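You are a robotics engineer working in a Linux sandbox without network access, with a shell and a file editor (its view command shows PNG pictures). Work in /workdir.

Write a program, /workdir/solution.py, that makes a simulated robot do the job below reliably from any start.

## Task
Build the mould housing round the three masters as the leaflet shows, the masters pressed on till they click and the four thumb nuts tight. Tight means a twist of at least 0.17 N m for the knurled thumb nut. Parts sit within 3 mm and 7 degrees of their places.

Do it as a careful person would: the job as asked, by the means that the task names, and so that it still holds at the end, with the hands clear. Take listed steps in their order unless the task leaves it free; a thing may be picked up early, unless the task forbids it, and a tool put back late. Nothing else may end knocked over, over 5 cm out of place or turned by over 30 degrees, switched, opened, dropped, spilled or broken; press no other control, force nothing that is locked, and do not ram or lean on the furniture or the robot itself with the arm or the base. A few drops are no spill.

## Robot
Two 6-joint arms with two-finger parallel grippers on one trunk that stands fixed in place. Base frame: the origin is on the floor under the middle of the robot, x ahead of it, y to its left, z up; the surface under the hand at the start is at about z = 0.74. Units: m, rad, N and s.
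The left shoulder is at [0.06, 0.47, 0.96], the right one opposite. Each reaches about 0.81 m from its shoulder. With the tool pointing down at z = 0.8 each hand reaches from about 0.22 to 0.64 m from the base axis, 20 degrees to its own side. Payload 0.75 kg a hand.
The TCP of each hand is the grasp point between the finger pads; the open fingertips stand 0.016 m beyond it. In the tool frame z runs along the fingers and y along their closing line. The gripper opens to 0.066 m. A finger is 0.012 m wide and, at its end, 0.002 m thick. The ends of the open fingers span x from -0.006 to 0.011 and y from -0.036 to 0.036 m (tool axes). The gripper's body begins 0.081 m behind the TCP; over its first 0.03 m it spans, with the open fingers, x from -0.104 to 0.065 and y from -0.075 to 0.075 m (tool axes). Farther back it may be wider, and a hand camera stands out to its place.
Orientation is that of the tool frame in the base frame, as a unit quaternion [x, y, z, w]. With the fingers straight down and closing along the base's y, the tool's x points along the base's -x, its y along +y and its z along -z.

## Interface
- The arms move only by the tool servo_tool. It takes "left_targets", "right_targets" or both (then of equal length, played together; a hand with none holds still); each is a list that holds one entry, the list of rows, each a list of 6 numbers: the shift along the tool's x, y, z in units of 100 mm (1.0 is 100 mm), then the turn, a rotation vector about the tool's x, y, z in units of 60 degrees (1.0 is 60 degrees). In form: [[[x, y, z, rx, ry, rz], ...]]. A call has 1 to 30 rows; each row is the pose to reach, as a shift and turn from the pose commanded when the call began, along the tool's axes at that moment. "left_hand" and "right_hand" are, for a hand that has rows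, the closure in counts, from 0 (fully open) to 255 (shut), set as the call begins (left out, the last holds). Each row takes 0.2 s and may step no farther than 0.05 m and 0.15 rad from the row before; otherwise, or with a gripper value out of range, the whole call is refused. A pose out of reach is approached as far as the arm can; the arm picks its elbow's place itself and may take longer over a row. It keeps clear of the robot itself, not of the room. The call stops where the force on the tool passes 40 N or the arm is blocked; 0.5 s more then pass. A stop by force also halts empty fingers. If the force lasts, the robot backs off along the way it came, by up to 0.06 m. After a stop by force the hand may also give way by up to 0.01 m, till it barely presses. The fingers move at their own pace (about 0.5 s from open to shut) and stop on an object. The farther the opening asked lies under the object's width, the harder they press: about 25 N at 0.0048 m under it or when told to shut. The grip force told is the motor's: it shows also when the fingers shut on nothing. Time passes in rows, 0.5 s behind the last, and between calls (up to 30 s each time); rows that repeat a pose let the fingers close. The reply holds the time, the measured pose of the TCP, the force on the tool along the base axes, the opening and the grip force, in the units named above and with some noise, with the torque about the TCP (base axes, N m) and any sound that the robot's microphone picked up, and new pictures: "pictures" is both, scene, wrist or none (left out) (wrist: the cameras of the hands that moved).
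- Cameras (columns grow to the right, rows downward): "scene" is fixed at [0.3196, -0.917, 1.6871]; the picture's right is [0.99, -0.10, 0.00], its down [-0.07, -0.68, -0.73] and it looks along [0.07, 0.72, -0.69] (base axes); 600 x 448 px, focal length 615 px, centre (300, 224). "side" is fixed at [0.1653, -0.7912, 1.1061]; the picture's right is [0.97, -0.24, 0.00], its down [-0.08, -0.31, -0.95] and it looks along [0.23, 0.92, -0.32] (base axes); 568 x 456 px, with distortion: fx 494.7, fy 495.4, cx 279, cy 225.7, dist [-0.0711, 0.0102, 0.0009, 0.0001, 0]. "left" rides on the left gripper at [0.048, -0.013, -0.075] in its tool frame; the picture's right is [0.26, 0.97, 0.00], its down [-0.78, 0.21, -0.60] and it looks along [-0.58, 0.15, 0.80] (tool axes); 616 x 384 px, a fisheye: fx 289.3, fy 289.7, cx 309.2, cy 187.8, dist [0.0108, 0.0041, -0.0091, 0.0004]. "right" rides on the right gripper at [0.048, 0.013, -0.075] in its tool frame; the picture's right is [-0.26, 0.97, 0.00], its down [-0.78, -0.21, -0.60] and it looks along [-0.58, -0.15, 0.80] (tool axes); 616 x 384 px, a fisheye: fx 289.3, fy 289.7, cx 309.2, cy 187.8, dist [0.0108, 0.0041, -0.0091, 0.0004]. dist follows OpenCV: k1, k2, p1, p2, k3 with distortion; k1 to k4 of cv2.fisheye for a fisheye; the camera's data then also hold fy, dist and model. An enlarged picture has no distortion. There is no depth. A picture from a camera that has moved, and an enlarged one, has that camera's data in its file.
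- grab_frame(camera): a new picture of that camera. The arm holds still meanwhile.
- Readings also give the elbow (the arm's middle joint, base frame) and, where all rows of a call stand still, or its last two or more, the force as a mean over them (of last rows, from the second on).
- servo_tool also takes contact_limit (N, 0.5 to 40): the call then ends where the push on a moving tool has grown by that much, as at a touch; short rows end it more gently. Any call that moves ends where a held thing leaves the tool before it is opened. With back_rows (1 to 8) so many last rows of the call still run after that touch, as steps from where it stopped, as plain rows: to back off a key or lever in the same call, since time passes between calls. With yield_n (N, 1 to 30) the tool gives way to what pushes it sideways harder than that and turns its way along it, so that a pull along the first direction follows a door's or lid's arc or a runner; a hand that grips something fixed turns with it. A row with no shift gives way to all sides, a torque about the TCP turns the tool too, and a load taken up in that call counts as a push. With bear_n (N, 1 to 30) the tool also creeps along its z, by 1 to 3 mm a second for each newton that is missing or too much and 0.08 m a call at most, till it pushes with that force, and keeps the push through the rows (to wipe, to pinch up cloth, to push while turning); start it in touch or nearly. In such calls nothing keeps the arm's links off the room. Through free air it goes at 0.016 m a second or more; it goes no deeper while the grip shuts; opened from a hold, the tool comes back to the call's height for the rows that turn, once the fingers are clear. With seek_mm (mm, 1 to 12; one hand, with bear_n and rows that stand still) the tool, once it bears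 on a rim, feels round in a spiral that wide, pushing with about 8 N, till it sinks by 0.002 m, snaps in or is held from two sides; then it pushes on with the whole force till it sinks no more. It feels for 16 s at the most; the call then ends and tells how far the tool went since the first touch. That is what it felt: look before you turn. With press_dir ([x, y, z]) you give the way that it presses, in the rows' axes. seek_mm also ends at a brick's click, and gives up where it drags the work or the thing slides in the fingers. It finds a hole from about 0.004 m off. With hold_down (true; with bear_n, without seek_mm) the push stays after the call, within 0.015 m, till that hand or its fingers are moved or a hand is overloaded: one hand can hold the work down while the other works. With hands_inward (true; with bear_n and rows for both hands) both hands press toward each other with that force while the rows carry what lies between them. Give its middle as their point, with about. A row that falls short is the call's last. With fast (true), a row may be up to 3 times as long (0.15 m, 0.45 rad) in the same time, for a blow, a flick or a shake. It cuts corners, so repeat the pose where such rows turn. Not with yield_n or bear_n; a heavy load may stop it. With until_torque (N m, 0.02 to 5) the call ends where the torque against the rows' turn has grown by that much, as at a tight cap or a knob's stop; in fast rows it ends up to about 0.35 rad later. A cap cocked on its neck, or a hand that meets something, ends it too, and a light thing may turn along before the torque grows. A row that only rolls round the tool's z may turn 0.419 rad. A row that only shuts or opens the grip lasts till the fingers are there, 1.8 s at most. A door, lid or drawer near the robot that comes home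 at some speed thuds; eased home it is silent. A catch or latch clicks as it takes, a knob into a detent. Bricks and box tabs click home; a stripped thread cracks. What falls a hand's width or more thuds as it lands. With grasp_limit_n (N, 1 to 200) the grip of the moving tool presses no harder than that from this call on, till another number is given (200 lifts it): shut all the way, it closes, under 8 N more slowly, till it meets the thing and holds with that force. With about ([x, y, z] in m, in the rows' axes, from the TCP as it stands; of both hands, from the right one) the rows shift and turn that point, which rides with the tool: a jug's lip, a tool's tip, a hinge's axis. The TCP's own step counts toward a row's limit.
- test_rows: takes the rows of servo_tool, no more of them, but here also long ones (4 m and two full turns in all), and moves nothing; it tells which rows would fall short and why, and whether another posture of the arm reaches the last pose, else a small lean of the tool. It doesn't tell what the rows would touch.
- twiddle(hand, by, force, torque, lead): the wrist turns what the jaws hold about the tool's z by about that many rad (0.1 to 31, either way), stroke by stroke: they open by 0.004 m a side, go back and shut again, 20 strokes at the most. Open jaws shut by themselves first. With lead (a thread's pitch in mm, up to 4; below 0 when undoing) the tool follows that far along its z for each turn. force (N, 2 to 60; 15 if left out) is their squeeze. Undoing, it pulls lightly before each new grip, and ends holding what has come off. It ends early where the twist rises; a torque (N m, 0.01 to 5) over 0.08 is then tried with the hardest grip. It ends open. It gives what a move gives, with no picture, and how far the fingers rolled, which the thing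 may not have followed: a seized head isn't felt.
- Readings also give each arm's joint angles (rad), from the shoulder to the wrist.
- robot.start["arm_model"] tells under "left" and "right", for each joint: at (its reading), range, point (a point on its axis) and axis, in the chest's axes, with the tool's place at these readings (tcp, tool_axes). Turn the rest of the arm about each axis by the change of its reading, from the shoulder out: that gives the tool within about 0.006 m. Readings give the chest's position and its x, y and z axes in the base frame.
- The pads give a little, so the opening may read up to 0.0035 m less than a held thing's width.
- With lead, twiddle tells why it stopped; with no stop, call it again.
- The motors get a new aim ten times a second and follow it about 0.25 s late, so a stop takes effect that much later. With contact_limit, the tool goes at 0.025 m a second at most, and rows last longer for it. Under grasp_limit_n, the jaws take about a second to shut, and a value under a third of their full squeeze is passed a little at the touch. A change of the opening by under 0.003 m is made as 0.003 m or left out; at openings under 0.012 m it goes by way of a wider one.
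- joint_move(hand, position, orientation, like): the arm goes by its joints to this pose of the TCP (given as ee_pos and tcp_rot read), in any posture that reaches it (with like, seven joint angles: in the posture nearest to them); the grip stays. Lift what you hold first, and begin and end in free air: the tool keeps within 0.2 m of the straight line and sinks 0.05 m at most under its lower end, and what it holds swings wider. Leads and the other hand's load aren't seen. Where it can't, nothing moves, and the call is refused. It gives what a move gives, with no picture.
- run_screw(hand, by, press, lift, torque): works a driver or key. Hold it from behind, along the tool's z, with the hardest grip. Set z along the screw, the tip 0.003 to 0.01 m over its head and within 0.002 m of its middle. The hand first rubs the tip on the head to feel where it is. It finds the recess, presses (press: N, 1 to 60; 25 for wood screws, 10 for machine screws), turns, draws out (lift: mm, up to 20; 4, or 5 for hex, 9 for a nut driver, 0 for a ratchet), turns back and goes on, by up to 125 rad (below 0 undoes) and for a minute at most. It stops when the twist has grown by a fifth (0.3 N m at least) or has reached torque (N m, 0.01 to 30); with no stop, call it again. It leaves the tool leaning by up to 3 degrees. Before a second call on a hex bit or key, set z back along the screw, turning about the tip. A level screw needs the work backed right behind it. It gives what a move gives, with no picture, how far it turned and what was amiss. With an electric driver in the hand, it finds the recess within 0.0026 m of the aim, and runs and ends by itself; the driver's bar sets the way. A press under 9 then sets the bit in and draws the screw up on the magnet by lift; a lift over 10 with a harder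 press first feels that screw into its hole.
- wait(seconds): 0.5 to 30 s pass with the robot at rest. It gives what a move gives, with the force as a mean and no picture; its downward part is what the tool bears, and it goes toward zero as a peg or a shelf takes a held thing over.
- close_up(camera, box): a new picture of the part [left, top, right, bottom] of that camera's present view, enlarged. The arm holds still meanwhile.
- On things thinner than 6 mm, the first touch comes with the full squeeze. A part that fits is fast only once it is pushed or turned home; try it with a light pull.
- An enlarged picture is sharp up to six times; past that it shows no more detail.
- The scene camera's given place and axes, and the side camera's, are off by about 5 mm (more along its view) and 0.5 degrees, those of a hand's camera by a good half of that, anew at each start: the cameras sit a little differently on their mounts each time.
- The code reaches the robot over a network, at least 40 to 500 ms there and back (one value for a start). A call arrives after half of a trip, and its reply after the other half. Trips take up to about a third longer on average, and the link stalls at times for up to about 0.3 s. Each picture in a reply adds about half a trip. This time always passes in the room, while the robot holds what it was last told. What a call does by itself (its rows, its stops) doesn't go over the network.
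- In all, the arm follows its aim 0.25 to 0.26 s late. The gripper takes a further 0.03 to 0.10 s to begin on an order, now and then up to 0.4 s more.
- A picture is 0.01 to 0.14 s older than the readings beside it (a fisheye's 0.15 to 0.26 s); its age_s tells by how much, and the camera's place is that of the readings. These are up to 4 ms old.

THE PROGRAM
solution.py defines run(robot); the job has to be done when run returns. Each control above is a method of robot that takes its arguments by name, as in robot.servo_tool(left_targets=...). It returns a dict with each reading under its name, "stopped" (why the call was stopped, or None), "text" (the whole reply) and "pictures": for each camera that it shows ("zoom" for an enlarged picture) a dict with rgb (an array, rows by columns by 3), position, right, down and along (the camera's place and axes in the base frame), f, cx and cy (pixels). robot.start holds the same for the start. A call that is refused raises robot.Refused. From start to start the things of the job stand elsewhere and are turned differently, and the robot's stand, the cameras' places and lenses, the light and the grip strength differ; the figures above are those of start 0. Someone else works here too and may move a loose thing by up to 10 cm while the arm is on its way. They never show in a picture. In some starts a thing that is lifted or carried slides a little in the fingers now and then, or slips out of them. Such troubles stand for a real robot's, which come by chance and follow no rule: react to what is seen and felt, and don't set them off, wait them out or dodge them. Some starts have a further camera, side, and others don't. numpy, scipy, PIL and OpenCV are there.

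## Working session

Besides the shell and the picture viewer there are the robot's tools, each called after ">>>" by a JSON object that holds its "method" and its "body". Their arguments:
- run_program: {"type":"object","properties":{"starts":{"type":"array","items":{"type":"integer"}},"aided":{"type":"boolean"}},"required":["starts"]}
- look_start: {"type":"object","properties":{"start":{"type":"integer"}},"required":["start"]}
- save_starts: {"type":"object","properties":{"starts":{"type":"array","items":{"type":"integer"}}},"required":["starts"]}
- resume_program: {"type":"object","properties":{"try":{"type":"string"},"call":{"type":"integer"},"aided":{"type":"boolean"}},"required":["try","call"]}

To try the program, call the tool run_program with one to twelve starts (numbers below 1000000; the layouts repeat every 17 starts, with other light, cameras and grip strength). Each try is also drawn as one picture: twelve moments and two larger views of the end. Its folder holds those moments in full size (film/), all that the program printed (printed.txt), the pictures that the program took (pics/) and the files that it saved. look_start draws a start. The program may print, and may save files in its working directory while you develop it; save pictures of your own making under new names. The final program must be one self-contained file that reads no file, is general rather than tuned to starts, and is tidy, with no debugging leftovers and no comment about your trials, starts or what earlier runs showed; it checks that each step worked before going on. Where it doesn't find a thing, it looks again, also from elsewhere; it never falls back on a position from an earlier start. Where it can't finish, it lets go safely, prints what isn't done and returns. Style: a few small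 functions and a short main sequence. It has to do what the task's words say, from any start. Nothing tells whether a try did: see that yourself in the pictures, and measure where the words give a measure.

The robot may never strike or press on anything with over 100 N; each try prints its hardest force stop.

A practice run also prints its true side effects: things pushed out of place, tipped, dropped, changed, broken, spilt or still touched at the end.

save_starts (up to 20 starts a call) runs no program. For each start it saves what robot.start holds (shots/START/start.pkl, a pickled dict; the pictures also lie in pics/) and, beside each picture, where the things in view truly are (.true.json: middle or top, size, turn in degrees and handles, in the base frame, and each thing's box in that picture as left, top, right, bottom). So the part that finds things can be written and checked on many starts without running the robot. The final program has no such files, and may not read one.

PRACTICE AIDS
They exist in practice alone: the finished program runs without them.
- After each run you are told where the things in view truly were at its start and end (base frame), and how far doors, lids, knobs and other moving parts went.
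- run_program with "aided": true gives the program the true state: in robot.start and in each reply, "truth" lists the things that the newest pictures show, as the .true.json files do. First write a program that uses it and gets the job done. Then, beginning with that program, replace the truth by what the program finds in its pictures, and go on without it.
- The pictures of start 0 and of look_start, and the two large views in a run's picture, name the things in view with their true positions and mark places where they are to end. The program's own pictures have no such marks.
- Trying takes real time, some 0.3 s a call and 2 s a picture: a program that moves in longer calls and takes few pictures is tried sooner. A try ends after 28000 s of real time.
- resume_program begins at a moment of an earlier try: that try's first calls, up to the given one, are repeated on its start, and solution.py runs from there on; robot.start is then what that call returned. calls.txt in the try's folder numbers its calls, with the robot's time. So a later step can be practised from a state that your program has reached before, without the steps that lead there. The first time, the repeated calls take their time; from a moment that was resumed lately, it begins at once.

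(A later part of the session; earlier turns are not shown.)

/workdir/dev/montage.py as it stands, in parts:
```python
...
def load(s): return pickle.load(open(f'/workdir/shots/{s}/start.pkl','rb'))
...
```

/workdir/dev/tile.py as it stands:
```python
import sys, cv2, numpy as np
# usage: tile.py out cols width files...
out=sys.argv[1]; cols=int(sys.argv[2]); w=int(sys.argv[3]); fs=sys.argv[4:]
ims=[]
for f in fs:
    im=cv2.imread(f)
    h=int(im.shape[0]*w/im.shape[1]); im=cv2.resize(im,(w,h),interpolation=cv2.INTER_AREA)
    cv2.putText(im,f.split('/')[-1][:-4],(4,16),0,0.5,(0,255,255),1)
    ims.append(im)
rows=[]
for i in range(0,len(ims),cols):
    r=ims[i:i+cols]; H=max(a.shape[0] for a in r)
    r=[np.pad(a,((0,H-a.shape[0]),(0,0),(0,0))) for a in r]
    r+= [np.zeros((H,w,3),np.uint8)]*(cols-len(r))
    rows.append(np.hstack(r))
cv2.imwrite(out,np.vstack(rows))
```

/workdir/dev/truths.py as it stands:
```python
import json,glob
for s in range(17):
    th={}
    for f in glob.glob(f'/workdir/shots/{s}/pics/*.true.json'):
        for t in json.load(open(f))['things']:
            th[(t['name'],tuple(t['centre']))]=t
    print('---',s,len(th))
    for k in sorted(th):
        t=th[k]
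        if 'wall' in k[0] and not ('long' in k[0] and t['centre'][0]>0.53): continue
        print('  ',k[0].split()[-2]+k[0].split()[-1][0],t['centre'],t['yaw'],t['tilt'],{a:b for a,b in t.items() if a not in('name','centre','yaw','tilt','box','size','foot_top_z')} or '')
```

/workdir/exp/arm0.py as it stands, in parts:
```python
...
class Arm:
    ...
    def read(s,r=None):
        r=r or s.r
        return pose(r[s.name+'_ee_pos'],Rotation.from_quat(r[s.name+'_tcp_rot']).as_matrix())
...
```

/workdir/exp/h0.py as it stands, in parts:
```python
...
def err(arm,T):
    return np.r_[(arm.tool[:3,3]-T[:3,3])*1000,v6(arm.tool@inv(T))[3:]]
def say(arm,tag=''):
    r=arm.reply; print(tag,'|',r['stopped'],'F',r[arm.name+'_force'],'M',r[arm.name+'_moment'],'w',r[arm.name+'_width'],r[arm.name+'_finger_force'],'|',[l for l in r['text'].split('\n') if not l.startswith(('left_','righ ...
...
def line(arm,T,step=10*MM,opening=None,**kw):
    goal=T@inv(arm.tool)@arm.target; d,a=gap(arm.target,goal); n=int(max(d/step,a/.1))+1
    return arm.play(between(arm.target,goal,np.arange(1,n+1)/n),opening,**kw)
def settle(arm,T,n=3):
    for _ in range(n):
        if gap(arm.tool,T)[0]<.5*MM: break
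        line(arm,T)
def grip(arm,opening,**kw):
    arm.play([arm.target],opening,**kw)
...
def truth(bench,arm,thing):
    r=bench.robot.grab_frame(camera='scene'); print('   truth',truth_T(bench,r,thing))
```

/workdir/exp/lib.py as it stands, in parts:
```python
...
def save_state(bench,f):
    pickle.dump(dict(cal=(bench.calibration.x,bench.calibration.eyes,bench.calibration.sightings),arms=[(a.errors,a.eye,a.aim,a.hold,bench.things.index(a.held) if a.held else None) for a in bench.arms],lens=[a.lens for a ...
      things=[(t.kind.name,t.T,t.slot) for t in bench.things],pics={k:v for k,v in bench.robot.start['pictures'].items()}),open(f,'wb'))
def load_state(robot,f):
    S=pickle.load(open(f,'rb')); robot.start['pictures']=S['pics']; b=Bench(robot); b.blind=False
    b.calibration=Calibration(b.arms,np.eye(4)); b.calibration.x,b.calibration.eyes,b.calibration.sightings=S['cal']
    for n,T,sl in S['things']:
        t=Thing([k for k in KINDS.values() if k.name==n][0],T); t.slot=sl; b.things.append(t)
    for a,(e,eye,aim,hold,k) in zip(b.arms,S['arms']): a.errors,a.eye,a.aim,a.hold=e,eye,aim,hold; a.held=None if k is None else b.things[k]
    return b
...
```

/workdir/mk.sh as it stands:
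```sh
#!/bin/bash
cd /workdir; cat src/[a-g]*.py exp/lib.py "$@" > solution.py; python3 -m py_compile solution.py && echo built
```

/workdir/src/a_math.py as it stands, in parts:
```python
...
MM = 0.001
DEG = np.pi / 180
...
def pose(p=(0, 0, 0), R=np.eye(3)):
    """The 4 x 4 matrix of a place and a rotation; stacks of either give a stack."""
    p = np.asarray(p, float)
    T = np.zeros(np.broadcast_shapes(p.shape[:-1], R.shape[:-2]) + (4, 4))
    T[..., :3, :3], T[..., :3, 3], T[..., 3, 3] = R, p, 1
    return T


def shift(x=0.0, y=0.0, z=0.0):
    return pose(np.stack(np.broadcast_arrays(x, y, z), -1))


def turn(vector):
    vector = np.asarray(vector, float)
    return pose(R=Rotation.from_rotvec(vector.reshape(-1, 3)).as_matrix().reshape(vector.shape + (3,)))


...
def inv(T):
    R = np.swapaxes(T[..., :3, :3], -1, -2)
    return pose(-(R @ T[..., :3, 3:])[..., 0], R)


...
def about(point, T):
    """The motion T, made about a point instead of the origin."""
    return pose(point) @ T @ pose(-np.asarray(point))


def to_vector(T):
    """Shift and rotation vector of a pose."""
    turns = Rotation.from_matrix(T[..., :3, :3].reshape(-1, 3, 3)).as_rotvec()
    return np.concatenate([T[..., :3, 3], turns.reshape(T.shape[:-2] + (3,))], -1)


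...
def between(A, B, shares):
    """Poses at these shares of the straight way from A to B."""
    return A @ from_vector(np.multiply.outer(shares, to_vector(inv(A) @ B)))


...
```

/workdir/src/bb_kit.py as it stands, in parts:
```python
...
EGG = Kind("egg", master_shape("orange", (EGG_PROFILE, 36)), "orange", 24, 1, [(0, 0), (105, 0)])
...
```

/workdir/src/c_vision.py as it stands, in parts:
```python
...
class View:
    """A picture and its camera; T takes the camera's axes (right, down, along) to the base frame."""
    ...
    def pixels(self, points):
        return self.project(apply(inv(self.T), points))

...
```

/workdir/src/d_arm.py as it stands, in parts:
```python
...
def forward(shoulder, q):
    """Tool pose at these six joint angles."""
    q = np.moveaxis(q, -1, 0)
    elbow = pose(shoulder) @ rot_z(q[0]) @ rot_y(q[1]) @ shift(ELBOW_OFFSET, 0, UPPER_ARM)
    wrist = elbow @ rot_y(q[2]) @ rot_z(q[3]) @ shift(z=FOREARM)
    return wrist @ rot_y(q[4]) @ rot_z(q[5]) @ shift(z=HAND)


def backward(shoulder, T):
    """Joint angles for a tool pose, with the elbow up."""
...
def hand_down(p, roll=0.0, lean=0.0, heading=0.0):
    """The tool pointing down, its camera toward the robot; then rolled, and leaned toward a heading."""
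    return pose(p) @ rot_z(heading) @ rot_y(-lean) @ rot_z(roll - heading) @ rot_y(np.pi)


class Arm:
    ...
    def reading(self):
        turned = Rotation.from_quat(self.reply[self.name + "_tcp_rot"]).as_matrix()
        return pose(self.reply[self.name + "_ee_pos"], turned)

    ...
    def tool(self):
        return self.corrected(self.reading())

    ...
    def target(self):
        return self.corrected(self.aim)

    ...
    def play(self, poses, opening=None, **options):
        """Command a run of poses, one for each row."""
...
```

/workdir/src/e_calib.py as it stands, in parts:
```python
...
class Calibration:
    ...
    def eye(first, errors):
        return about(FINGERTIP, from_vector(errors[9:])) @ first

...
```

```bash
cd /workdir && tail -3 runs/011_start5/calls.txt; cat runs/012_start5/printed.txt
```

```text
80 144.9 s servo_tool
81 145.3 s grab_frame
82 145.8 s close_up
[ 2.13 -1.29 -1.97 -0.3  -0.24 -0.08]
[ 3.21 -1.71 -2.34 -0.58 -0.54 -0.09]
bear10 | None F [-2.3, 1.8, 13.5] M [0.25, 0.28, -0.01] w 0.0235 33.3 | []
   truth [  1.  39.  19. -95.   1.]
[ 3.31 -1.81 -2.35 -0.69 -0.52 -0.21]
 after | None F [-2.6, 1.7, 12.4] M [0.19, 0.3, -0.02] w 0.0235 32.6 | []
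[ 5.66 -2.97 -6.7  -0.92 -1.18 -0.23]
bear20 | None F [-5.1, 5.9, 23.0] M [0.45, 0.37, 0.02] w 0.0227 33.5 | []
   truth [  1.  39.  19. -95.   2.]
[ 5.76 -2.97 -6.7  -0.92 -1.18 -0.23]
 after | None F [-5.9, 5.0, 22.1] M [0.43, 0.39, -0.01] w 0.0227 33.5 | []
[ 5.37 -3.06 -6.11 -0.9  -1.07 -0.11]
bear30 | stopped in row 8 (left hand): the force on the tool passed its limit at 40 N (the readings are from after the stop); the commanded pose is now the measured one F [-0.4, 0.0, 2.0] M [-0.05, -0.09, 0.04] w 0.0227 32.5 | ['stops so far: 1, the hardest at 40 N', 'stopped in row 8 (left hand): the force on the tool passed its limit at 40 N (the readings are from after the stop); the commanded pose is now the measured one']
   truth [  1.  39.  19. -95.   2.]
[ 5.26 -3.06 -5.91 -1.02 -1.05 -0.11]
 after | None F [-3.8, 3.9, 0.2] M [-0.02, -0.11, 0.03] w 0.0225 33.2 | ['stops so far: 1, the hardest at 40 N']
[ 5.85 -4.19 -5.68 -1.07 -1.39 -0.34]
[ -3.96   4.17 -14.22   1.11   1.13   0.15]
lag [-1.12  3.27 -2.24]
[ 1.21 -2.69 18.05 -0.33 -0.34 -0.34]
touch3 | stopped in row 4 (left hand): the force on the tool changed by as much as was asked; the commanded pose now lies on the row's line, as far along as the tool got F [-2.8, 4.4, -1.9] M [-0.09, -0.07, 0.0] w 0.0092 0.1 | ['stops so far: 1, the hardest at 40 N', "stopped in row 4 (left hand): the force on the tool changed by as much as was asked; the commanded pose now lies on the row's line, as far along as the tool got"]
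[ 1.31 -2.79 18.25 -0.33 -0.34 -0.34]
 after | None F [-2.2, 3.0, -1.5] M [-0.06, -0.06, -0.02] w 0.0092 0.0 | ['stops so far: 1, the hardest at 40 N']
lag [ 2.31 -2.88 11.17] [-1.1   0.19 26.88  0.52  0.56 -0.28]
[ 2.51 -3.91  1.32 -1.34 -1.32  0.02]
touch8 | stopped in row 24 (left hand): the force on the tool changed by as much as was asked; the commanded pose now lies on the row's line, as far along as the tool got F [-3.1, 2.4, 0.3] M [-0.02, -0.12, -0.01] w 0.0092 0.0 | ['stops so far: 1, the hardest at 40 N', "stopped in row 24 (left hand): the force on the tool changed by as much as was asked; the commanded pose now lies on the row's line, as far along as the tool got"]
[ 2.21 -3.81  1.42 -1.34 -1.32  0.02]
 after | None F [-2.0, 2.1, 0.5] M [-0.07, -0.1, 0.0] w 0.0092 0.1 | ['stops so far: 1, the hardest at 40 N']
lag [ 3.29 -3.71 14.89] [-0.78 -0.19  6.42 -0.2  -0.12  0.07]
[ 4.96 -6.23  3.35 -1.75 -1.72  0.03]
touch15 | None F [0.9, -0.7, 1.6] M [0.05, 0.1, 0.05] w 0.0092 0.0 | ['stops so far: 1, the hardest at 40 N']
[ 4.96 -6.13  2.95 -1.75 -1.72  0.03]
 after | None F [1.7, -0.6, 1.5] M [0.07, 0.1, 0.05] w 0.0092 0.0 | ['stops so far: 1, the hardest at 40 N']
lag [ 3.58 -2.95 12.08] [ 0.39 -0.7   2.83 -0.22 -0.23  0.06]
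[ 2.53  2.88  4.96 -0.68 -0.73  0.09] [ -6.78  22.79 -26.36   0.01  20.91  -5.23]
[-0.16 -1.91  3.29  0.1  -0.03 -0.08] [  3.23  -7.75  25.59  -1.67 -18.6    1.82]
[-0.62  0.1  -1.02 -0.24  0.02 -0.02] [ -0.51   6.   -14.7    3.21  11.32  -1.02]
[ 0.18 -0.11 -0.3  -0.02 -0.13 -0.24] [ 0.37  1.   -2.88 -1.24  3.78 -3.69]
[-0.02  0.41  1.08  0.01  0.1  -0.22] [-0.87  0.36  2.93  1.05 -4.68 -4.79]
  down [-0.42  0.41 -3.73  0.03  0.21 -0.25]
  down [ 0.17 -0.2  -6.73 -0.1   0.12 -0.26]
  down [ -0.72   0.49 -12.94   0.02   0.22  -0.3 ]
[ 1.87  2.57  4.75 -0.23 -0.43  0.19] [-4.27 12.36 -9.41 -2.53  5.08 -0.52]
[ 0.42 -1.09  2.99 -0.51 -0.14 -0.28] [-1.44  3.41  1.2   8.88  3.51 -9.14]
[ 0.01  0.73 -0.31  0.43  0.33  0.15] [ -0.18  -4.61  10.54  -2.32 -15.36   3.01]
[ 0.2  -1.34  2.05 -0.3  -0.44 -0.09] [ 1.79  3.2  -2.   -2.59  7.95  0.97]
[ 0.69 -1.26  1.86 -0.37 -0.54  0.03] [ 1.51  3.13 -3.14 -4.15 11.05  3.3 ]
  down [-0.32 -0.2  -3.43 -0.11 -0.48  0.07]
  down [-1.14  0.19 -8.46 -0.04 -0.26  0.03]
  down [ -1.    -0.75 -12.57  -0.29  -0.29  -0.03]
[ 2.77  0.58  7.63 -1.   -0.66  0.23] [-6.67 17.46 -3.45  5.03  6.52 -4.7 ]
[-0.43 -0.24 -0.21 -0.04 -0.18  0.07] [ 1.83  1.66 -3.76 -2.35  4.73  3.93]
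[0.6  0.29 0.67 0.21 0.06 0.08] [-0.5  -1.8   5.72 -2.2  -7.35  1.79]
[ 0.47 -0.29 -0.37 -0.09  0.22 -0.26] [-2.09 -3.1   4.04  5.07 -2.51 -8.74]
[ 0.85 -0.66 -0.81 -0.12 -0.26  0.15] [ 0.5  -1.65 -0.48 -2.28  6.8   3.98]
  down [-0.26  0.34 -4.63 -0.2  -0.17  0.04]
  down [-0.18 -0.09 -9.23 -0.05 -0.16  0.03]
  down [ -0.21  -0.1  -11.95  -0.21  -0.16   0.01]
```

```bash
cd /workdir
cat > exp/e4.py <<'E'
def side(bench,tag,p):
    for cam in ('scene','side'):
        if cam in bench.robot.start['pictures']:
            u=View(bench.robot.start['pictures'][cam]).pixels(np.array(p)); 
            z=bench.robot.close_up(camera=cam,box=[int(x) for x in np.r_[u-45,u+45]])['pictures']['zoom']['rgb']; cv2.imwrite(f'z_{tag}_{cam}.jpg',z[...,::-1])
def run(robot):
    bench=load_state(robot,'/workdir/runs/011_start5/state.pkl'); L,R=bench.arms; arm=L
    egg=[t for t in bench.things if t.kind is EGG][0]
    side(bench,'a',egg.T[:3,3])
    G=hand_down(egg.T[:3,3]+(0,0,(2+15+15.5)*MM),-20*DEG)@shift(x=-3.75*MM)
    grip(arm,10*MM); print(arm.reply['text'],arm.reply.keys())
    line(arm,shift(z=.008)@G); settle(arm,shift(z=.008)@G)
    for k in range(22):
        e=(G[:3,3]-arm.tool[:3,3])*(.8,.8,0)+(0,0,-2.5*MM)
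        R_=turn(to_vector(G@inv(arm.tool))[3:]*.5)
        ok=arm.play([pose(e)@about(arm.target[:3,3],R_)@arm.target]); print(err(arm,G),(arm.target-arm.tool)[:3,3]*1000,end=''); say(arm,'push')
        if 'click' in arm.reply['text'] or not ok: break
    print(arm.reply['text'])
    truth(bench,arm,egg)
    arm.play(between(arm.target,shift(z=.05)@G,[.3,.6,1,1]),45*MM);truth(bench,arm,egg)
    side(bench,'b',egg.T[:3,3])
    save_state(bench,'state.pkl')
E
./mk.sh exp/h0.py exp/e4.py
```

```text
built
```

>>> {"method": "resume_program", "body": {"try": "011_start5", "call": 82, "aided": true}}

```text
start 5: the program ran to its end; ended at 182 s after 34 calls; force stops 0; side effects: none; picture: runs/013_start5/film.png
truly, at the start (base frame, m): slotted corner post middle [0.367, 0.268, 0.775], turned 154.0 degrees; slotted corner post middle [0.292, 0.23, 0.775], turned 177.0 degrees; slotted corner post middle [0.311, 0.42, 0.752], turned -179.0 degrees; slotted corner post middle [0.304, 0.182, 0.775], turned -175.0 degrees; long acrylic wall middle [0.55, -0.185, 0.773], turned -90.0 degrees; long acrylic wall middle [0.495, -0.185, 0.773], turned -90.0 degrees; short acrylic wall middle [0.44, -0.185, 0.773], turned -90.0 degrees; short acrylic wall middle [0.385, -0.185, 0.773], turned -90.0 degrees; black clamp frame middle [0.51, 0.27, 0.766], turned -90.0 degrees; orange egg master middle [0.335, 0.02, 0.768], turned -90.0 degrees; purple crystal master middle [0.371, 0.137, 0.762], turned -35.0 degrees; red cone master middle [0.335, 0.08, 0.769], turned -90.0 degrees; knurled thumb nut middle [0.315, -0.022, 0.757], turned -150.0 degrees; knurled thumb nut middle [0.275, 0.06, 0.749], turned 131.0 degrees; knurled thumb nut middle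 [0.416, -0.287, 0.757], turned -134.0 degrees; knurled thumb nut middle [0.293, -0.321, 0.752], turned 179.0 degrees
truly, at the end (base frame, m): slotted corner post middle [0.367, 0.268, 0.775], turned 154.0 degrees; slotted corner post middle [0.292, 0.23, 0.775], turned 177.0 degrees; slotted corner post middle [0.311, 0.42, 0.752], turned -179.0 degrees; slotted corner post middle [0.304, 0.182, 0.775], turned -175.0 degrees; long acrylic wall middle [0.55, -0.185, 0.773], turned -90.0 degrees; long acrylic wall middle [0.495, -0.185, 0.773], turned -90.0 degrees; short acrylic wall middle [0.44, -0.185, 0.773], turned -90.0 degrees; short acrylic wall middle [0.385, -0.185, 0.773], turned -90.0 degrees; black clamp frame middle [0.51, 0.27, 0.766], turned -90.0 degrees; orange egg master middle [0.47, 0.08, 0.78], turned -96.0 degrees; purple crystal master middle [0.371, 0.137, 0.762], turned -35.0 degrees; red cone master middle [0.335, 0.08, 0.769], turned -90.0 degrees; knurled thumb nut middle [0.315, -0.022, 0.757], turned -150.0 degrees; knurled thumb nut middle [0.275, 0.06, 0.749], turned 131.0 degrees; knurled thumb nut middle [0.416, -0.287, 0.757], turned -135.0 degrees; knurled thumb nut middle [0.293, -0.321, 0.752], turned 179.0 degrees
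 [2.3, -1.9, 5.9] M [-0.05, 0.04, -0.05] w 0.0092 0.0 | []
[ 1.05 -0.28 -0.37 -0.12 -0.64  0.13] [-5.25  3.77 -9.47]push | None F [1.1, -0.2, 7.2] M [-0.04, 0.07, -0.01] w 0.0095 0.7 | []
[ 1.25 -0.48 -0.48 -0.12 -0.64  0.13] [ -6.28   4.19 -11.87]push | None F [6.3, -5.9, 10.2] M [0.07, 0.13, -0.05] w 0.0095 0.1 | []
[ 0.83 -0.76 -0.61 -0.44 -0.47  0.13] [ -6.87   4.86 -14.24]push | None F [7.3, -5.1, 11.1] M [0.11, 0.01, -0.05] w 0.0095 0.9 | []
[ 0.64 -0.37 -0.8  -0.32 -0.49  0.13] [ -7.34   5.07 -16.54]push | None F [-2.9, 2.8, 10.0] M [-0.09, -0.12, 0.07] w 0.0095 0.9 | []
[ 0.64 -0.46 -0.81 -0.3  -0.38  0.13] [ -7.85   5.46 -19.03]push | None F [-2.5, 3.3, 11.3] M [0.08, 0.05, 0.03] w 0.0095 0.8 | []
[ 0.83 -0.65 -0.92 -0.41 -0.36  0.13] [ -8.56   6.02 -21.42]push | None F [-0.9, 1.7, 13.7] M [0.08, 0.05, 0.04] w 0.0095 1.1 | []
[ 0.73 -0.85 -1.12 -0.42 -0.36  0.13] [ -9.12   6.74 -23.72]push | None F [-5.4, 5.4, 13.7] M [-0.03, -0.09, 0.06] w 0.0097 0.7 | []
[ 1.02 -1.35 -1.32 -0.42 -0.36  0.14] [-10.     7.92 -26.02]push | None F [3.4, -3.4, 17.0] M [0.19, 0.12, 0.05] w 0.0097 0.5 | []
[ 0.82 -1.35 -1.42 -0.42 -0.36  0.13] [-10.61   9.01 -28.42]push | None F [1.0, -0.6, 17.9] M [-0.01, 0.11, 0.04] w 0.0097 1.1 | []
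[ 1.94 -0.47 -1.6  -0.21 -0.51  0.14] [-12.39   9.2  -30.75]push | None F [-3.4, 4.4, 18.6] M [-0.1, -0.06, 0.05] w 0.0097 0.8 | ['heard: snap']
[ 1.84 -0.37 -1.59 -0.34 -0.6   0.01] [-13.84   9.48 -33.25]push | None F [6.9, -5.9, 20.9] M [0.06, 0.07, -0.04] w 0.0097 0.9 | []
[ 1.83 -0.47 -1.7  -0.56 -0.56 -0.35] [-15.3    9.88 -35.64]push | None F [8.1, -6.8, 23.0] M [0.12, 0.1, 0.07] w 0.0097 0.6 | []
time: 177.7
left_ee_pos: [0.4764, 0.0814, 0.8127]
left_tcp_rot: [0.147, 0.989, -0.013, -0.009]
left_force: [8.1, -6.8, 23.0]
left_moment: [0.12, 0.1, 0.07]
left_width: 0.0097
left_finger_force: 0.6
left_joint angles: [0.74, 0.949, 0.0, 0.869, 0.031, 1.323, 0.436]
left_elbow: [0.2661, 0.2819, 1.086]
right_ee_pos: [0.2237, -0.4372, 1.0006]
right_tcp_rot: [0.009, 1.0, 0.011, 0.017]
right_force: [-0.1, -0.5, -0.8]
right_moment: [0.06, 0.01, -0.01]
right_width: 0.066
right_finger_force: 0.2
right_joint angles: [0.178, -0.667, 0.0, 2.346, 0.017, 1.426, 0.194]
right_elbow: [-0.0758, -0.4938, 1.2329]
left joints allow a turn about the tool's z of: [3.491, -2.618]
chest position: [-0.0002, -0.0001, 0.9601]
chest axes: [[1.0, 0.0, 0.0003], [0.0, 1.0, 0.0], [-0.0003, 0.0, 1.0]]
   truth [  0.  40.  18. -96.   0.]
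   truth [  0.  40.  18. -96.   0.]
```

```bash
cd /workdir && head -c 5000 runs/013_start5/printed.txt; python3 dev/tile.py out/t.jpg 4 400 runs/013_start5/z_*.jpg
```

```text
time: 148.5
left_ee_pos: [0.472, 0.0838, 0.8208]
left_tcp_rot: [0.145, 0.989, -0.003, -0.022]
left_force: [2.3, -2.6, -3.2]
left_mean force: [2.04, -1.83, -3.44]
left_moment: [-0.05, -0.06, 0.03]
left_width: 0.0095
left_finger_force: 0.0
left_joint angles: [0.742, 0.951, 0.0, 0.841, 0.03, 1.386, 0.445]
left_elbow: [0.2648, 0.2821, 1.0859]
right_ee_pos: [0.2237, -0.4372, 1.0006]
right_tcp_rot: [0.009, 1.0, 0.011, 0.017]
right_force: [0.3, 1.0, 0.1]
right_mean force: [0.09, 0.79, -0.06]
right_moment: [-0.02, 0.0, 0.0]
right_width: 0.066
right_finger_force: 0.1
right_joint angles: [0.178, -0.667, 0.0, 2.346, 0.017, 1.426, 0.195]
right_elbow: [-0.076, -0.4951, 1.2331]
left joints allow a turn about the tool's z of: [3.491, -2.618]
chest position: [0.0001, -0.0001, 0.9601]
chest axes: [[1.0, 0.0, 0.0], [0.0, 1.0, 0.0], [0.0, 0.0, 1.0]] dict_keys(['stopped', 'text', 'time', 'left_ee_pos', 'left_tcp_rot', 'left_force', 'left_mean force', 'left_moment', 'left_width', 'left_finger_force', 'left_joint angles', 'left_elbow', 'right_ee_pos', 'right_tcp_rot', 'right_force', 'right_mean force', 'right_moment', 'right_width', 'right_finger_force', 'right_joint angles', 'right_elbow', "left joints allow a turn about the tool's z of", 'chest position', 'chest axes', 'truth', 'pictures'])
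[-0.63 -0.51  9.07 -0.13 -0.06  0.05] [2.23 1.65 6.09]push | None F [4.6, -5.0, -0.4] M [0.08, -0.02, 0.04] w 0.0095 0.1 | []
[-0.24 -0.73  7.99 -0.28 -0.27  0.04] [2.34 2.28 4.67]push | None F [7.0, -5.6, 0.7] M [0.11, 0.07, 0.07] w 0.0095 0.1 | []
[-0.34 -0.62  7.17 -0.37 -0.14 -0.08] [2.63 2.75 2.99]push | None F [1.0, -1.3, -0.1] M [-0.02, -0.12, 0.05] w 0.0095 0.0 | []
[ 0.07  0.08  7.07 -0.37 -0.13 -0.08] [2.5  2.55 0.59]push | None F [-1.0, 1.3, 0.9] M [0.12, 0.05, 0.06] w 0.0095 0.0 | []
[-0.02  0.49  6.56 -0.24 -0.04 -0.08] [ 2.54  2.08 -1.41]push | None F [-9.0, 8.5, 0.8] M [-0.05, -0.01, 0.04] w 0.0095 0.1 | []
[ 1.06  0.    4.14  0.03  0.15 -0.06] [ 1.47  2.17 -1.49]push | None F [-10.9, 9.1, 0.1] M [-0.12, -0.05, 0.04] w 0.0095 0.1 | []
[ 1.55 -0.31  3.15 -0.1   0.05 -0.07] [ 0.14  2.48 -2.99]push | None F [-6.2, 4.4, 1.8] M [0.05, 0.07, 0.03] w 0.0095 0.1 | []
[ 2.13 -0.93  1.87 -0.39 -0.25 -0.09] [-1.68  3.36 -4.21]push | None F [2.3, -1.4, 1.5] M [0.07, 0.1, -0.03] w 0.0095 0.0 | []
[ 1.84 -0.15 -0.23 -0.52 -0.34  0.25] [-3.09  3.32 -4.62]push | None F [10.0, -7.5, 5.9] M [0.07, 0.14, -0.04] w 0.0092 0.0 | []
[ 1.83 -0.26 -0.21 -0.54 -0.45  0.24] [-4.56  3.54 -7.13]push | None F [2.3, -1.9, 5.9] M [-0.05, 0.04, -0.05] w 0.0092 0.0 | []
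[ 1.05 -0.28 -0.37 -0.12 -0.64  0.13] [-5.25  3.77 -9.47]push | None F [1.1, -0.2, 7.2] M [-0.04, 0.07, -0.01] w 0.0095 0.7 | []
[ 1.25 -0.48 -0.48 -0.12 -0.64  0.13] [ -6.28   4.19 -11.87]push | None F [6.3, -5.9, 10.2] M [0.07, 0.13, -0.05] w 0.0095 0.1 | []
[ 0.83 -0.76 -0.61 -0.44 -0.47  0.13] [ -6.87   4.86 -14.24]push | None F [7.3, -5.1, 11.1] M [0.11, 0.01, -0.05] w 0.0095 0.9 | []
[ 0.64 -0.37 -0.8  -0.32 -0.49  0.13] [ -7.34   5.07 -16.54]push | None F [-2.9, 2.8, 10.0] M [-0.09, -0.12, 0.07] w 0.0095 0.9 | []
[ 0.64 -0.46 -0.81 -0.3  -0.38  0.13] [ -7.85   5.46 -19.03]push | None F [-2.5, 3.3, 11.3] M [0.08, 0.05, 0.03] w 0.0095 0.8 | []
[ 0.83 -0.65 -0.92 -0.41 -0.36  0.13] [ -8.56   6.02 -21.42]push | None F [-0.9, 1.7, 13.7] M [0.08, 0.05, 0.04] w 0.0095 1.1 | []
[ 0.73 -0.85 -1.12 -0.42 -0.36  0.13] [ -9.12   6.74 -23.72]push | None F [-5.4, 5.4, 13.7] M [-0.03, -0.09, 0.06] w 0.0097 0.7 | []
[ 1.02 -1.35 -1.32 -0.42 -0.36  0.14] [-10.     7.92 -26.02]push | None F [3.4, -3.4, 17.0] M [0.19, 0.12, 0.05] w 0.0097 0.5 | []
[ 0.82 -1.35 -1.42 -0.42 -0.36  0.13] [-10.61   9.01 -28.42]push | None F [1.0, -0.6, 17.9] M [-0.01, 0.11, 0.04] w 0.0097 1.1 | []
[ 1.94 -0.47 -1.6  -0.21 -0.51  0.14] [-12.39   9.2  -30.75]push | None F [-3.4, 4.4, 18.6] M [-0.1, -0.06, 0.05] w 0.0097 0.8 | ['heard: snap']
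[ 1.84 -0.37 -1.59 -0.34 -0.6   0.01] [-13.84   9.48 -33.25]push | None F [6.9, -5.9, 20.9] M [0.06, 0.07, -0.04] w 0.0097 0.9 | []
[ 1.83 -0.47 -1.7  -0.56 -0.56 -0.35] [-15.3    9.88 -35.64]push | None F [8.1, -6.8, 23.0] M [0.12, 0.1, 0.07] w 0.0097 0.6 | []
time: 177.7
left_ee_pos: [0.4764, 0.0814, 0.8127]
left_tcp_rot: [0.147, 0.989, -0.013, -0.009]
left_force: [8.1, -6.8, 23.0]
left_moment: [0.12, 0.1, 0.07]
left_width: 0.0097
left_finger_force: 0.6
left_joint angles: [0.74, 0.949, 0.0, 0.869, 0.031, 1.323, 0.436]
left_elbow: [0.2661, 0.2819, 1.086]
right_ee_pos: [0.2237, -0.4372, 1.0006]
right_tcp_rot: [0.009, 1.0, 0.011, 0.017]
right_force: [-0.1, -0.5, -0.8]
right_moment: [0.06, 0.01, -0.01]
right_width: 0.066
right_finger_force: 0.2
right_joint angles: [0.178, -0.667, 0.0, 2.346, 0.017, 1.426, 0.194]
right_elbow: [-0.0758, -0.4938, 1.2329]
left joints allow a turn about the tool's z of: [3.491, -2.618]
chest position: [-0.0002, -0.0001, 0.9601]
chest axes: [[1.0, 0.0, 0.0003], [0.0, 1.0, 0.0], [-0.0003, 0.0, 1.0]]
   truth [  0.  40.  18. -96.   0.]
   truth [  0.  40.  18. -96.  
```

```bash
cd /workdir && ls runs/*/log.pkl; cat dev/common.py; cat > dev/stiff.py <<'E'
import sys; sys.path.insert(0,'dev')
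import pickle,glob
exec(''.join(open(f).read() for f in sorted(glob.glob('src/[a-d]*.py'))))
np.set_printoptions(precision=3,suppress=True,linewidth=200)
for f in sys.argv[1:]:
  start,log=pickle.load(open(f,'rb'))
  for i,n in enumerate(('left','right')):
    sh=np.array([.06,.47*(1-2*i),.96]); TAU=[];D=[]
    for e in log:
        r=e['r']; T=pose(r[n+'_ee_pos'],Rotation.from_quat(r[n+'_tcp_rot']).as_matrix()); q=backward(sh,T)
        Ts=forward(sh,q+1e-6*np.eye(6)); J=np.c_[(Ts[:,:3,3]-T[:3,3]),to_vector(Ts@inv(T))[:,3:]]/1e-6
        TAU.append(J@np.r_[r[n+'_force'],r[n+'_moment']]); qc=np.array(e['qc'][i]); D.append((qc,q))
    TAU=np.array(TAU);D=np.array(D); print(D[0])
    d=D[:,0]-D[:,1]; d-=d.mean(0)
    for j in range(6):
        for s in (1,):
            p=np.polyfit(d[:,j],TAU[:,j],1); print(n,j,p,np.std(TAU[:,j]-np.polyval(p,d[:,j])),np.std(TAU[:,j]),np.percentile(d[:,j],[5,95])*1000)
E
python3 dev/stiff.py $(grep -l "" runs/00[6-8]*/log.pkl | tail -1)
```

```text
runs/004_start0/log.pkl
runs/004_start1/log.pkl
runs/005_start0/log.pkl
runs/005_start10/log.pkl
runs/005_start2/log.pkl
runs/005_start5/log.pkl
runs/007_start5/log.pkl
runs/008_start5/log.pkl
runs/009_start0/log.pkl
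runs/009_start4/log.pkl
runs/009_start5/log.pkl
import sys, pickle, glob, json
def load_src(*files,g=None):
    g=g if g is not None else {}
    for f in files: exec(compile(open('/workdir/'+f).read(),f,'exec'),g)
    return g
import numpy as np, cv2
np.set_printoptions(precision=3,suppress=True,linewidth=200)
def draw(g,view,items,scale=1.5,screens=()):
    im=cv2.resize(view.rgb[...,::-1],None,fx=scale,fy=scale,interpolation=cv2.INTER_CUBIC)
    for k,(shape,T) in enumerate(items):
        e,at,n=g['visible_edges'](view,shape,T,screens,limit=3000)
        for p in (at+0.5)*scale-0.5: cv2.circle(im,(int(p[0]*16),int(p[1]*16)),12,[(255,0,255),(0,255,255),(255,255,0)][k%3],-1,cv2.LINE_AA,4)
    return im
def grid(ims,cols):
    ims=list(ims); H=max(i.shape[0] for i in ims); W=max(i.shape[1] for i in ims)
    ims=[np.pad(i,((0,H-i.shape[0]),(0,W-i.shape[1]),(0,0))) for i in ims]
    while len(ims)%cols: ims.append(np.zeros_like(ims[0]))
    return np.vstack([np.hstack(ims[i:i+cols]) for i in range(0,len(ims),cols)])
[[ 0.707  0.463  1.487 -0.002  0.892  0.706]
 [-0.711  0.455  1.488  0.     0.893 -0.713]]
left 0 [1.058 0.02 ] 0.3062681691058817 0.30638151692469523 [-14.544  14.581]
left 1 [-56.236   0.018] 0.5421996322508276 0.6345413444306212 [-14.757   9.095]
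left 2 [-106.295    0.246] 1.0731046690003712 1.1391207766490674 [-5.741  5.064]
left 3 [-0.131 -0.001] 0.1002287859273111 0.10023506686659975 [-11.407  15.025]
left 4 [-76.917   0.173] 0.5836930616090855 0.6646144014765887 [-5.741  7.737]
left 5 [ 0.655 -0.002] 0.04638884371773844 0.04671221615865821 [-16.025  12.904]
[[ 0.706  0.464  1.485 -0.001  0.892  0.707]
 [ 0.71   0.454  1.489 -0.005  0.9    0.719]]
right 0 [-36.829  -0.007] 0.29158866171090647 0.3293395579916958 [-5.73  6.15]
right 1 [6.82  0.277] 0.40031860639803596 0.4084692405791551 [-16.5    16.322]
right 2 [-193.827   -0.08 ] 1.0386802056068483 2.01222725515249 [-13.178  12.756]
right 3 [-17.048  -0.001] 0.13715811321036533 0.14729089914566884 [-5.117  4.934]
right 4 [139.57   -0.139] 1.186341226550861 1.3376934772745872 [-6.542  7.562]
right 5 [-9.975  0.003] 0.04989421608389845 0.0715207983572835 [-7.414  8.657]
```

```bash
cd /workdir
cat dev/ba.py; cat dev/parts1.py | head -60; python3 dev/truths.py | head -40
```

```text
from common import *
from scipy.spatial import cKDTree
def bundle(g,builder,P,free,obs,schedule=((14,4),(10,2.5),(7,1.5),(5,1),(4,.7),(4,.7)),pose_sd=(20,8),quiet=False,tie=None):
    """obs: list of [views, T, screens]; refines P[free] and every T"""
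    ve,es,ep,er,apply,inv,fv=[g[k] for k in 'visible_edges edge_strength edge_peaks edge_rates apply inv from_vector'.split()]
    P=dict(P); n=len(free)
    for reach,width in schedule:
        S=builder(P); D=[]
        for k in free:
            for eps in (1e-3,-1e-3):
                Q=dict(P); Q[k]+=eps; e=builder(Q).edges
                if len(e)==len(S.edges): break
            D.append((e['at']-S.edges['at'])/eps if len(e)==len(S.edges) else 0*S.edges['at'])
        D=np.array(D); tree=cKDTree(S.edges['at']); data=[]
        for o in obs:
            A=[];B=[];O=[];W=[]
            for v in o[0]:
                e,at,nm=ve(v,S,o[1],o[2] if len(o)>2 else (),limit=1500)
                if len(e)<5: continue
                idx=tree.query(e['at'])[1]; loc=inv(v.T)@o[1]
                off,w=ep(es(v,e,at,nm,reach))
                A.append(er(v,o[1],e['at'],nm)); O.append(off); W.append(w)
                B.append(((v.project(apply(loc,e['at']+D[:,idx]*1e-2))-at)*nm).sum(2).T/1e-2)
            data.append([np.concatenate(x) for x in (A,B,O,W)]+[np.zeros(6)] if A else None)
        dp=np.zeros(n); pr=np.linalg.inv(g['doubt'](*pose_sd))
        for it in range(6):
            H=np.eye(n)*1e-2; b=np.zeros(n); keep=[]; sup=[]
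            for d in data:
                if d is None: keep.append(None); sup.append(0); continue
                A,B,O,W,x=d
                miss=O-(A@x+B@dp)[:,None]; s=W*np.exp(-.5*(miss/width)**2); sup.append((W*np.exp(-.5*miss**2)).max(1).mean()); s/=s.sum(1,keepdims=True)+.1
                t=s.sum(1); y=(s*O).sum(1)
                Hxx=A.T@(A*t[:,None])+pr; Hxp=A.T@(B*t[:,None]); Hi=np.linalg.inv(Hxx)
                H+=B.T@(B*t[:,None])-Hxp.T@Hi@Hxp; b+=B.T@y-Hxp.T@Hi@(A.T@y); keep.append((Hi,Hxp,A.T@y))
            dp=np.linalg.solve(H,b)
            for d,k in zip(data,keep):
                if d is not None: d[4]=k[0]@(k[2]-k[1]@dp)
        for k,d in zip(free,dp): P[k]+=d
        for o,d in zip(obs,data):
            if d is not None: o[1]=o[1]@fv(d[4])
        if not quiet: print(round(np.mean(sup),3),{k:round(float(P[k]),2) for k in free})
    return P,sup
from parts0 import *
def frame(p):
    E=[loft(prism(oblong(57,87,p['c']),-3,3),'any',3*MM),mark(ring(oblong(p['wx'],p['wy'],p['wc']),3),1,'any',3*MM)]
    E+=[mark(ring(circle(p['b'],24),3,(a*p['hx'],b*p['hy']))) for a in (1,-1) for b in (1,-1)]
    B=[prism(oblong((57-p['wx'])/2,87),-3,3,(a*(57+p['wx'])/2,0)) for a in (1,-1)]+[prism(oblong(57,(87-p['wy'])/2),-3,3,(0,a*(87+p['wy'])/2)) for a in (1,-1)]
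    for a in (1,-1):
        r=prism(oblong(p['rl'],p['rw']),-15,-3,(0,a*p['ry'])); E.append(mark(r[1],1,'any',3*MM)); B.append(r)
    return Shape(E,B)
def rack(p):
    E=[];B=[]
    for x,h,k in ((0,38,'y1'),(p['x1'],38,'y1'),(p['x2'],68,'y2'),(p['x3'],68,'y2')):
        r=prism(oblong(2,h),0,44,(x,0)); E.append(loft(r,'blue',3*MM)); B.append(r)
        for a in (1,-1):
            for b in (1,-1):
                r=prism(oblong(p['bx'],p['by']),0,p['bh'],(x+a*(p['g']+p['bx']),b*p[k])); E.append(loft(r,'any',2*MM,foot=False)); B.append(r)
    return Shape(E,B)
for name,b,P,free in (('frame',frame,dict(c=4,wx=33,wy=63,wc=2,b=4,hx=45,hy=75,rl=60,rw=6,ry=36),'c wx wy wc b hx hy rl rw ry'.split()),
    ('wall',rack,dict(x1=55,x2=110,x3=165,y1=28,y2=50,bx=4.5,by=5,bh=10,g=2.5),'x1 x3 y1 y2 bx by bh g'.split())):
    S=b(P); obs=[]
    for s in L:
        for l in L[s]:
            if name not in l['what']: continue
            v=View(l['zoom']); t=l['truth']; c=pose(t['centre'] if name=='frame' else [.385,t['centre'][1],.751])
            a=l['arm']; r=l['r']; Tt=pose(r[a+'_ee_pos'],Rotation.from_quat(r[a+'_tcp_rot']).as_matrix())
            v.screens=[(Shape([],[np.r_[ring(oblong(8,2),17,(2,k*34)),ring(oblong(31,13),-58,(0,k*50))] for k in (1,-1)]),Tt)]
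            T=search(v,S,[c@rot_z(a*DEG) for a in (-4,-2,0,2,4)],60,4)
            f=fit_pose([v],S,T,doubt(10,8),reaches=(24,14,14,7,4))
            if f.support>.15: obs.append([[v],f.T])
    P,sup=bundle(globals(),b,P,free,obs,schedule=((24,6),(14,4),(14,3),(10,2.5),(7,1.5),(5,1),(4,1),(4,1)),quiet=True); print(name,{k:round(float(x),2) for k,x in P.items()},np.round(sup,2))
    cv2.imwrite(f'/workdir/out/f_{name}.png',grid([draw(globals(),o[0][0],[(b(P),o[1])],1) for o in obs[1::5][:3]],3))
cv2.imwrite('/workdir/out/a.png',grid([cv2.imread(f'/workdir/out/f_{n}.png') for n in 'frame wall'.split()],1))
--- 0 16
   clampf [0.51, 0.27, 0.766] -90.0 0 
   thumbn [0.364, -0.339, 0.746] -122.0 0 
   thumbn [0.38, -0.097, 0.757] 117.0 0 
   thumbn [0.441, -0.086, 0.757] -24.0 0 
   thumbn [0.487, -0.296, 0.757] 159.0 0 
   acrylicw [0.55, -0.185, 0.773] -90.0 0 
   eggm [0.339, -0.024, 0.762] -140.0 105 
   crystalm [0.363, 0.125, 0.762] -96.0 90 
   conem [0.375, 0.028, 0.759] -31.0 108 
   cornerp [0.256, 0.027, 0.752] 28.0 90 
   cornerp [0.337, 0.173, 0.775] -44.0 0 
   cornerp [0.373, 0.266, 0.775] -26.0 0 
   cornerp [0.422, 0.323, 0.775] -89.0 0 
--- 1 16
   clampf [0.51, 0.27, 0.766] -90.0 0 
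   thumbn [0.293, -0.291, 0.757] -63.0 0 
   thumbn [0.314, -0.087, 0.757] 47.0 0 
   thumbn [0.392, -0.314, 0.746] 167.0 0 
   thumbn [0.408, -0.102, 0.757] 157.0 0 
   acrylicw [0.55, -0.185, 0.773] -90.0 0 
   eggm [0.37, 0.024, 0.763] 86.0 105 
   crystalm [0.375, 0.07, 0.762] 11.0 90 
   conem [0.335, 0.08, 0.769] -90.0 0 
   cornerp [0.287, 0.195, 0.775] -82.0 0 
   cornerp [0.325, 0.279, 0.775] 40.0 0 
   cornerp [0.357, 0.334, 0.775] -176.0 0 
   cornerp [0.384, 0.172, 0.775] 95.0 0 
--- 2 16
   clampf [0.56, 0.37, 0.766] -90.0 0 
   thumbn [0.327, -0.051, 0.751] -61.0 55 
   thumbn [0.457, -0.188, 0.757] -139.0 0 
   thumbn [0.571, -0.184, 0.757] -155.0 0 
   thumbn [0.634, 0.153, 0.757] 147.0 0 
   acrylicw [0.545, -0.085, 0.773] -90.0 0 
   acrylicw [0.6, -0.085, 0.773] -90.0 0 
   eggm [0.406, 0.103, 0.762] -168.0 105 
   crystalm [0.385, 0.24, 0.769] -90.0 0 
   conem [0.412, 0.154, 0.759] 145.0 108 
   cornerp [0.349, 0.282, 0.775] -162.0 0 Exception ignored on flushing sys.stdout:
BrokenPipeError: [Errno 32] Broken pipe
```

```bash
cd /workdir && cat > dev/lag.py <<'E'
import pickle,glob,sys
exec(''.join(open(f).read() for f in sorted(glob.glob('src/[a-d]*.py'))))
np.set_printoptions(precision=1,suppress=True,linewidth=200)
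for s in (0,2,5,10):
  start,log=pickle.load(open(f'runs/005_start{s}/log.pkl','rb'))
  for i,n in enumerate(('left','right')):
    sh=np.array([.06,.47*(1-2*i),.96]); L=[e for e in log if e['arm']==n]
    sg=np.array([-1,1,1,1,1,1])
    qc=np.array([backward(sh,e['cmd']) for e in L]); qr=np.array([np.delete(e['r'][n+'_joint angles'],2) for e in L])
    T=np.array([pose(e['r'][n+'_ee_pos'],Rotation.from_quat(e['r'][n+'_tcp_rot']).as_matrix()) for e in L]); qi=backward(sh,T)
    sgn=np.sign((qr*qi).sum(0)); qr=qr*sgn
    F=forward(sh,qr); print(s,n,'sgn',sgn,'pos bias',(T-F)[:,:3,3].mean(0)*1000,(T-F)[:,:3,3].std(0)*1000)
    d=(qc-qr)[1:]*1000; S=np.sign(np.diff(qc,axis=0))
    out=[]
    for j in range(6):
        A=np.c_[S[:,j],np.ones(len(S))]; p=np.linalg.lstsq(A,d[:,j],rcond=None)[0]; out.append((*p,np.std(d[:,j]-A@p)))
    print(np.array(out).T)
E
python3 dev/lag.py
```

```text
0 left sgn [-1.  1.  1. -1.  1. -1.] pos bias [ 0.  -0.1  0.1] [0.3 0.2 0.3]
[[ 1.8 10.6  5.4  1.6  1.   3.9]
 [ 0.1 -6.6  0.9 10.1 -3.3 -3.9]
 [ 2.9  7.2 11.6  4.2  5.7  3.8]]
0 right sgn [1. 1. 1. 1. 1. 1.] pos bias [-0.1 -0.  -0.1] [0.3 0.3 0.5]
[[  1.7  11.6   3.6   2.8  -0.9   2.1]
 [  0.1 -11.4   7.4  -1.5  -8.5   2.1]
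 [  3.1   8.5  15.7   5.1   9.3   5.6]]
2 left sgn [-1.  1.  1. -1.  1. -1.] pos bias [ 0. -0. -0.] [0.3 0.3 0.4]
[[  3.    9.6   4.5   1.9   0.7   3.4]
 [ -0.1 -11.6   6.9   0.1  -5.9  -3.4]
 [  2.1   6.8  11.3   2.8   6.4   3.9]]
2 right sgn [1. 1. 1. 1. 1. 1.] pos bias [ 0.1 -0.1 -0.1] [0.3 0.3 0.5]
[[ 0.8 10.8  5.9  1.1 -0.4  2.7]
 [-0.9 -8.9  2.3 -1.8 -3.7  2.7]
 [ 2.5  7.2  9.   3.9  5.4  4.5]]
5 left sgn [-1.  1.  1. -1.  1. -1.] pos bias [-0. -0.  0.] [0.3 0.4 0.4]
[[ 1.8 12.   7.9  1.9  2.4  2.6]
 [ 1.3 -7.6  2.1  1.7 -5.5 -2.6]
 [ 2.   6.7 10.1  2.8  7.   3.2]]
5 right sgn [1. 1. 1. 1. 1. 1.] pos bias [ 0.1 -0.1  0.1] [0.4 0.3 0.4]
[[ 1.6 11.5  7.   1.8  2.7  1.3]
 [-0.5 -8.6  3.4  5.1 -5.2  1.3]
 [ 2.5  3.9  6.5  5.4  5.3  6.5]]
10 left sgn [-1.  1.  1. -1.  1. -1.] pos bias [0.1 0.1 0. ] [0.2 0.3 0.5]
[[  2.2   8.6  -4.2   2.4  -3.9   1.9]
 [  1.2 -15.4  12.4   0.5  -9.5  -1.9]
 [  2.4  12.4  24.2   5.7  11.9   6.5]]
10 right sgn [1. 1. 1. 1. 1. 1.] pos bias [-0. -0.  0.] [0.3 0.2 0.5]
[[  0.5   9.9   1.7   2.9   0.2   2.7]
 [ -1.2 -13.    8.2  -1.5  -8.1   2.7]
 [  2.    8.5  13.1   3.3   7.9   3.4]]
```

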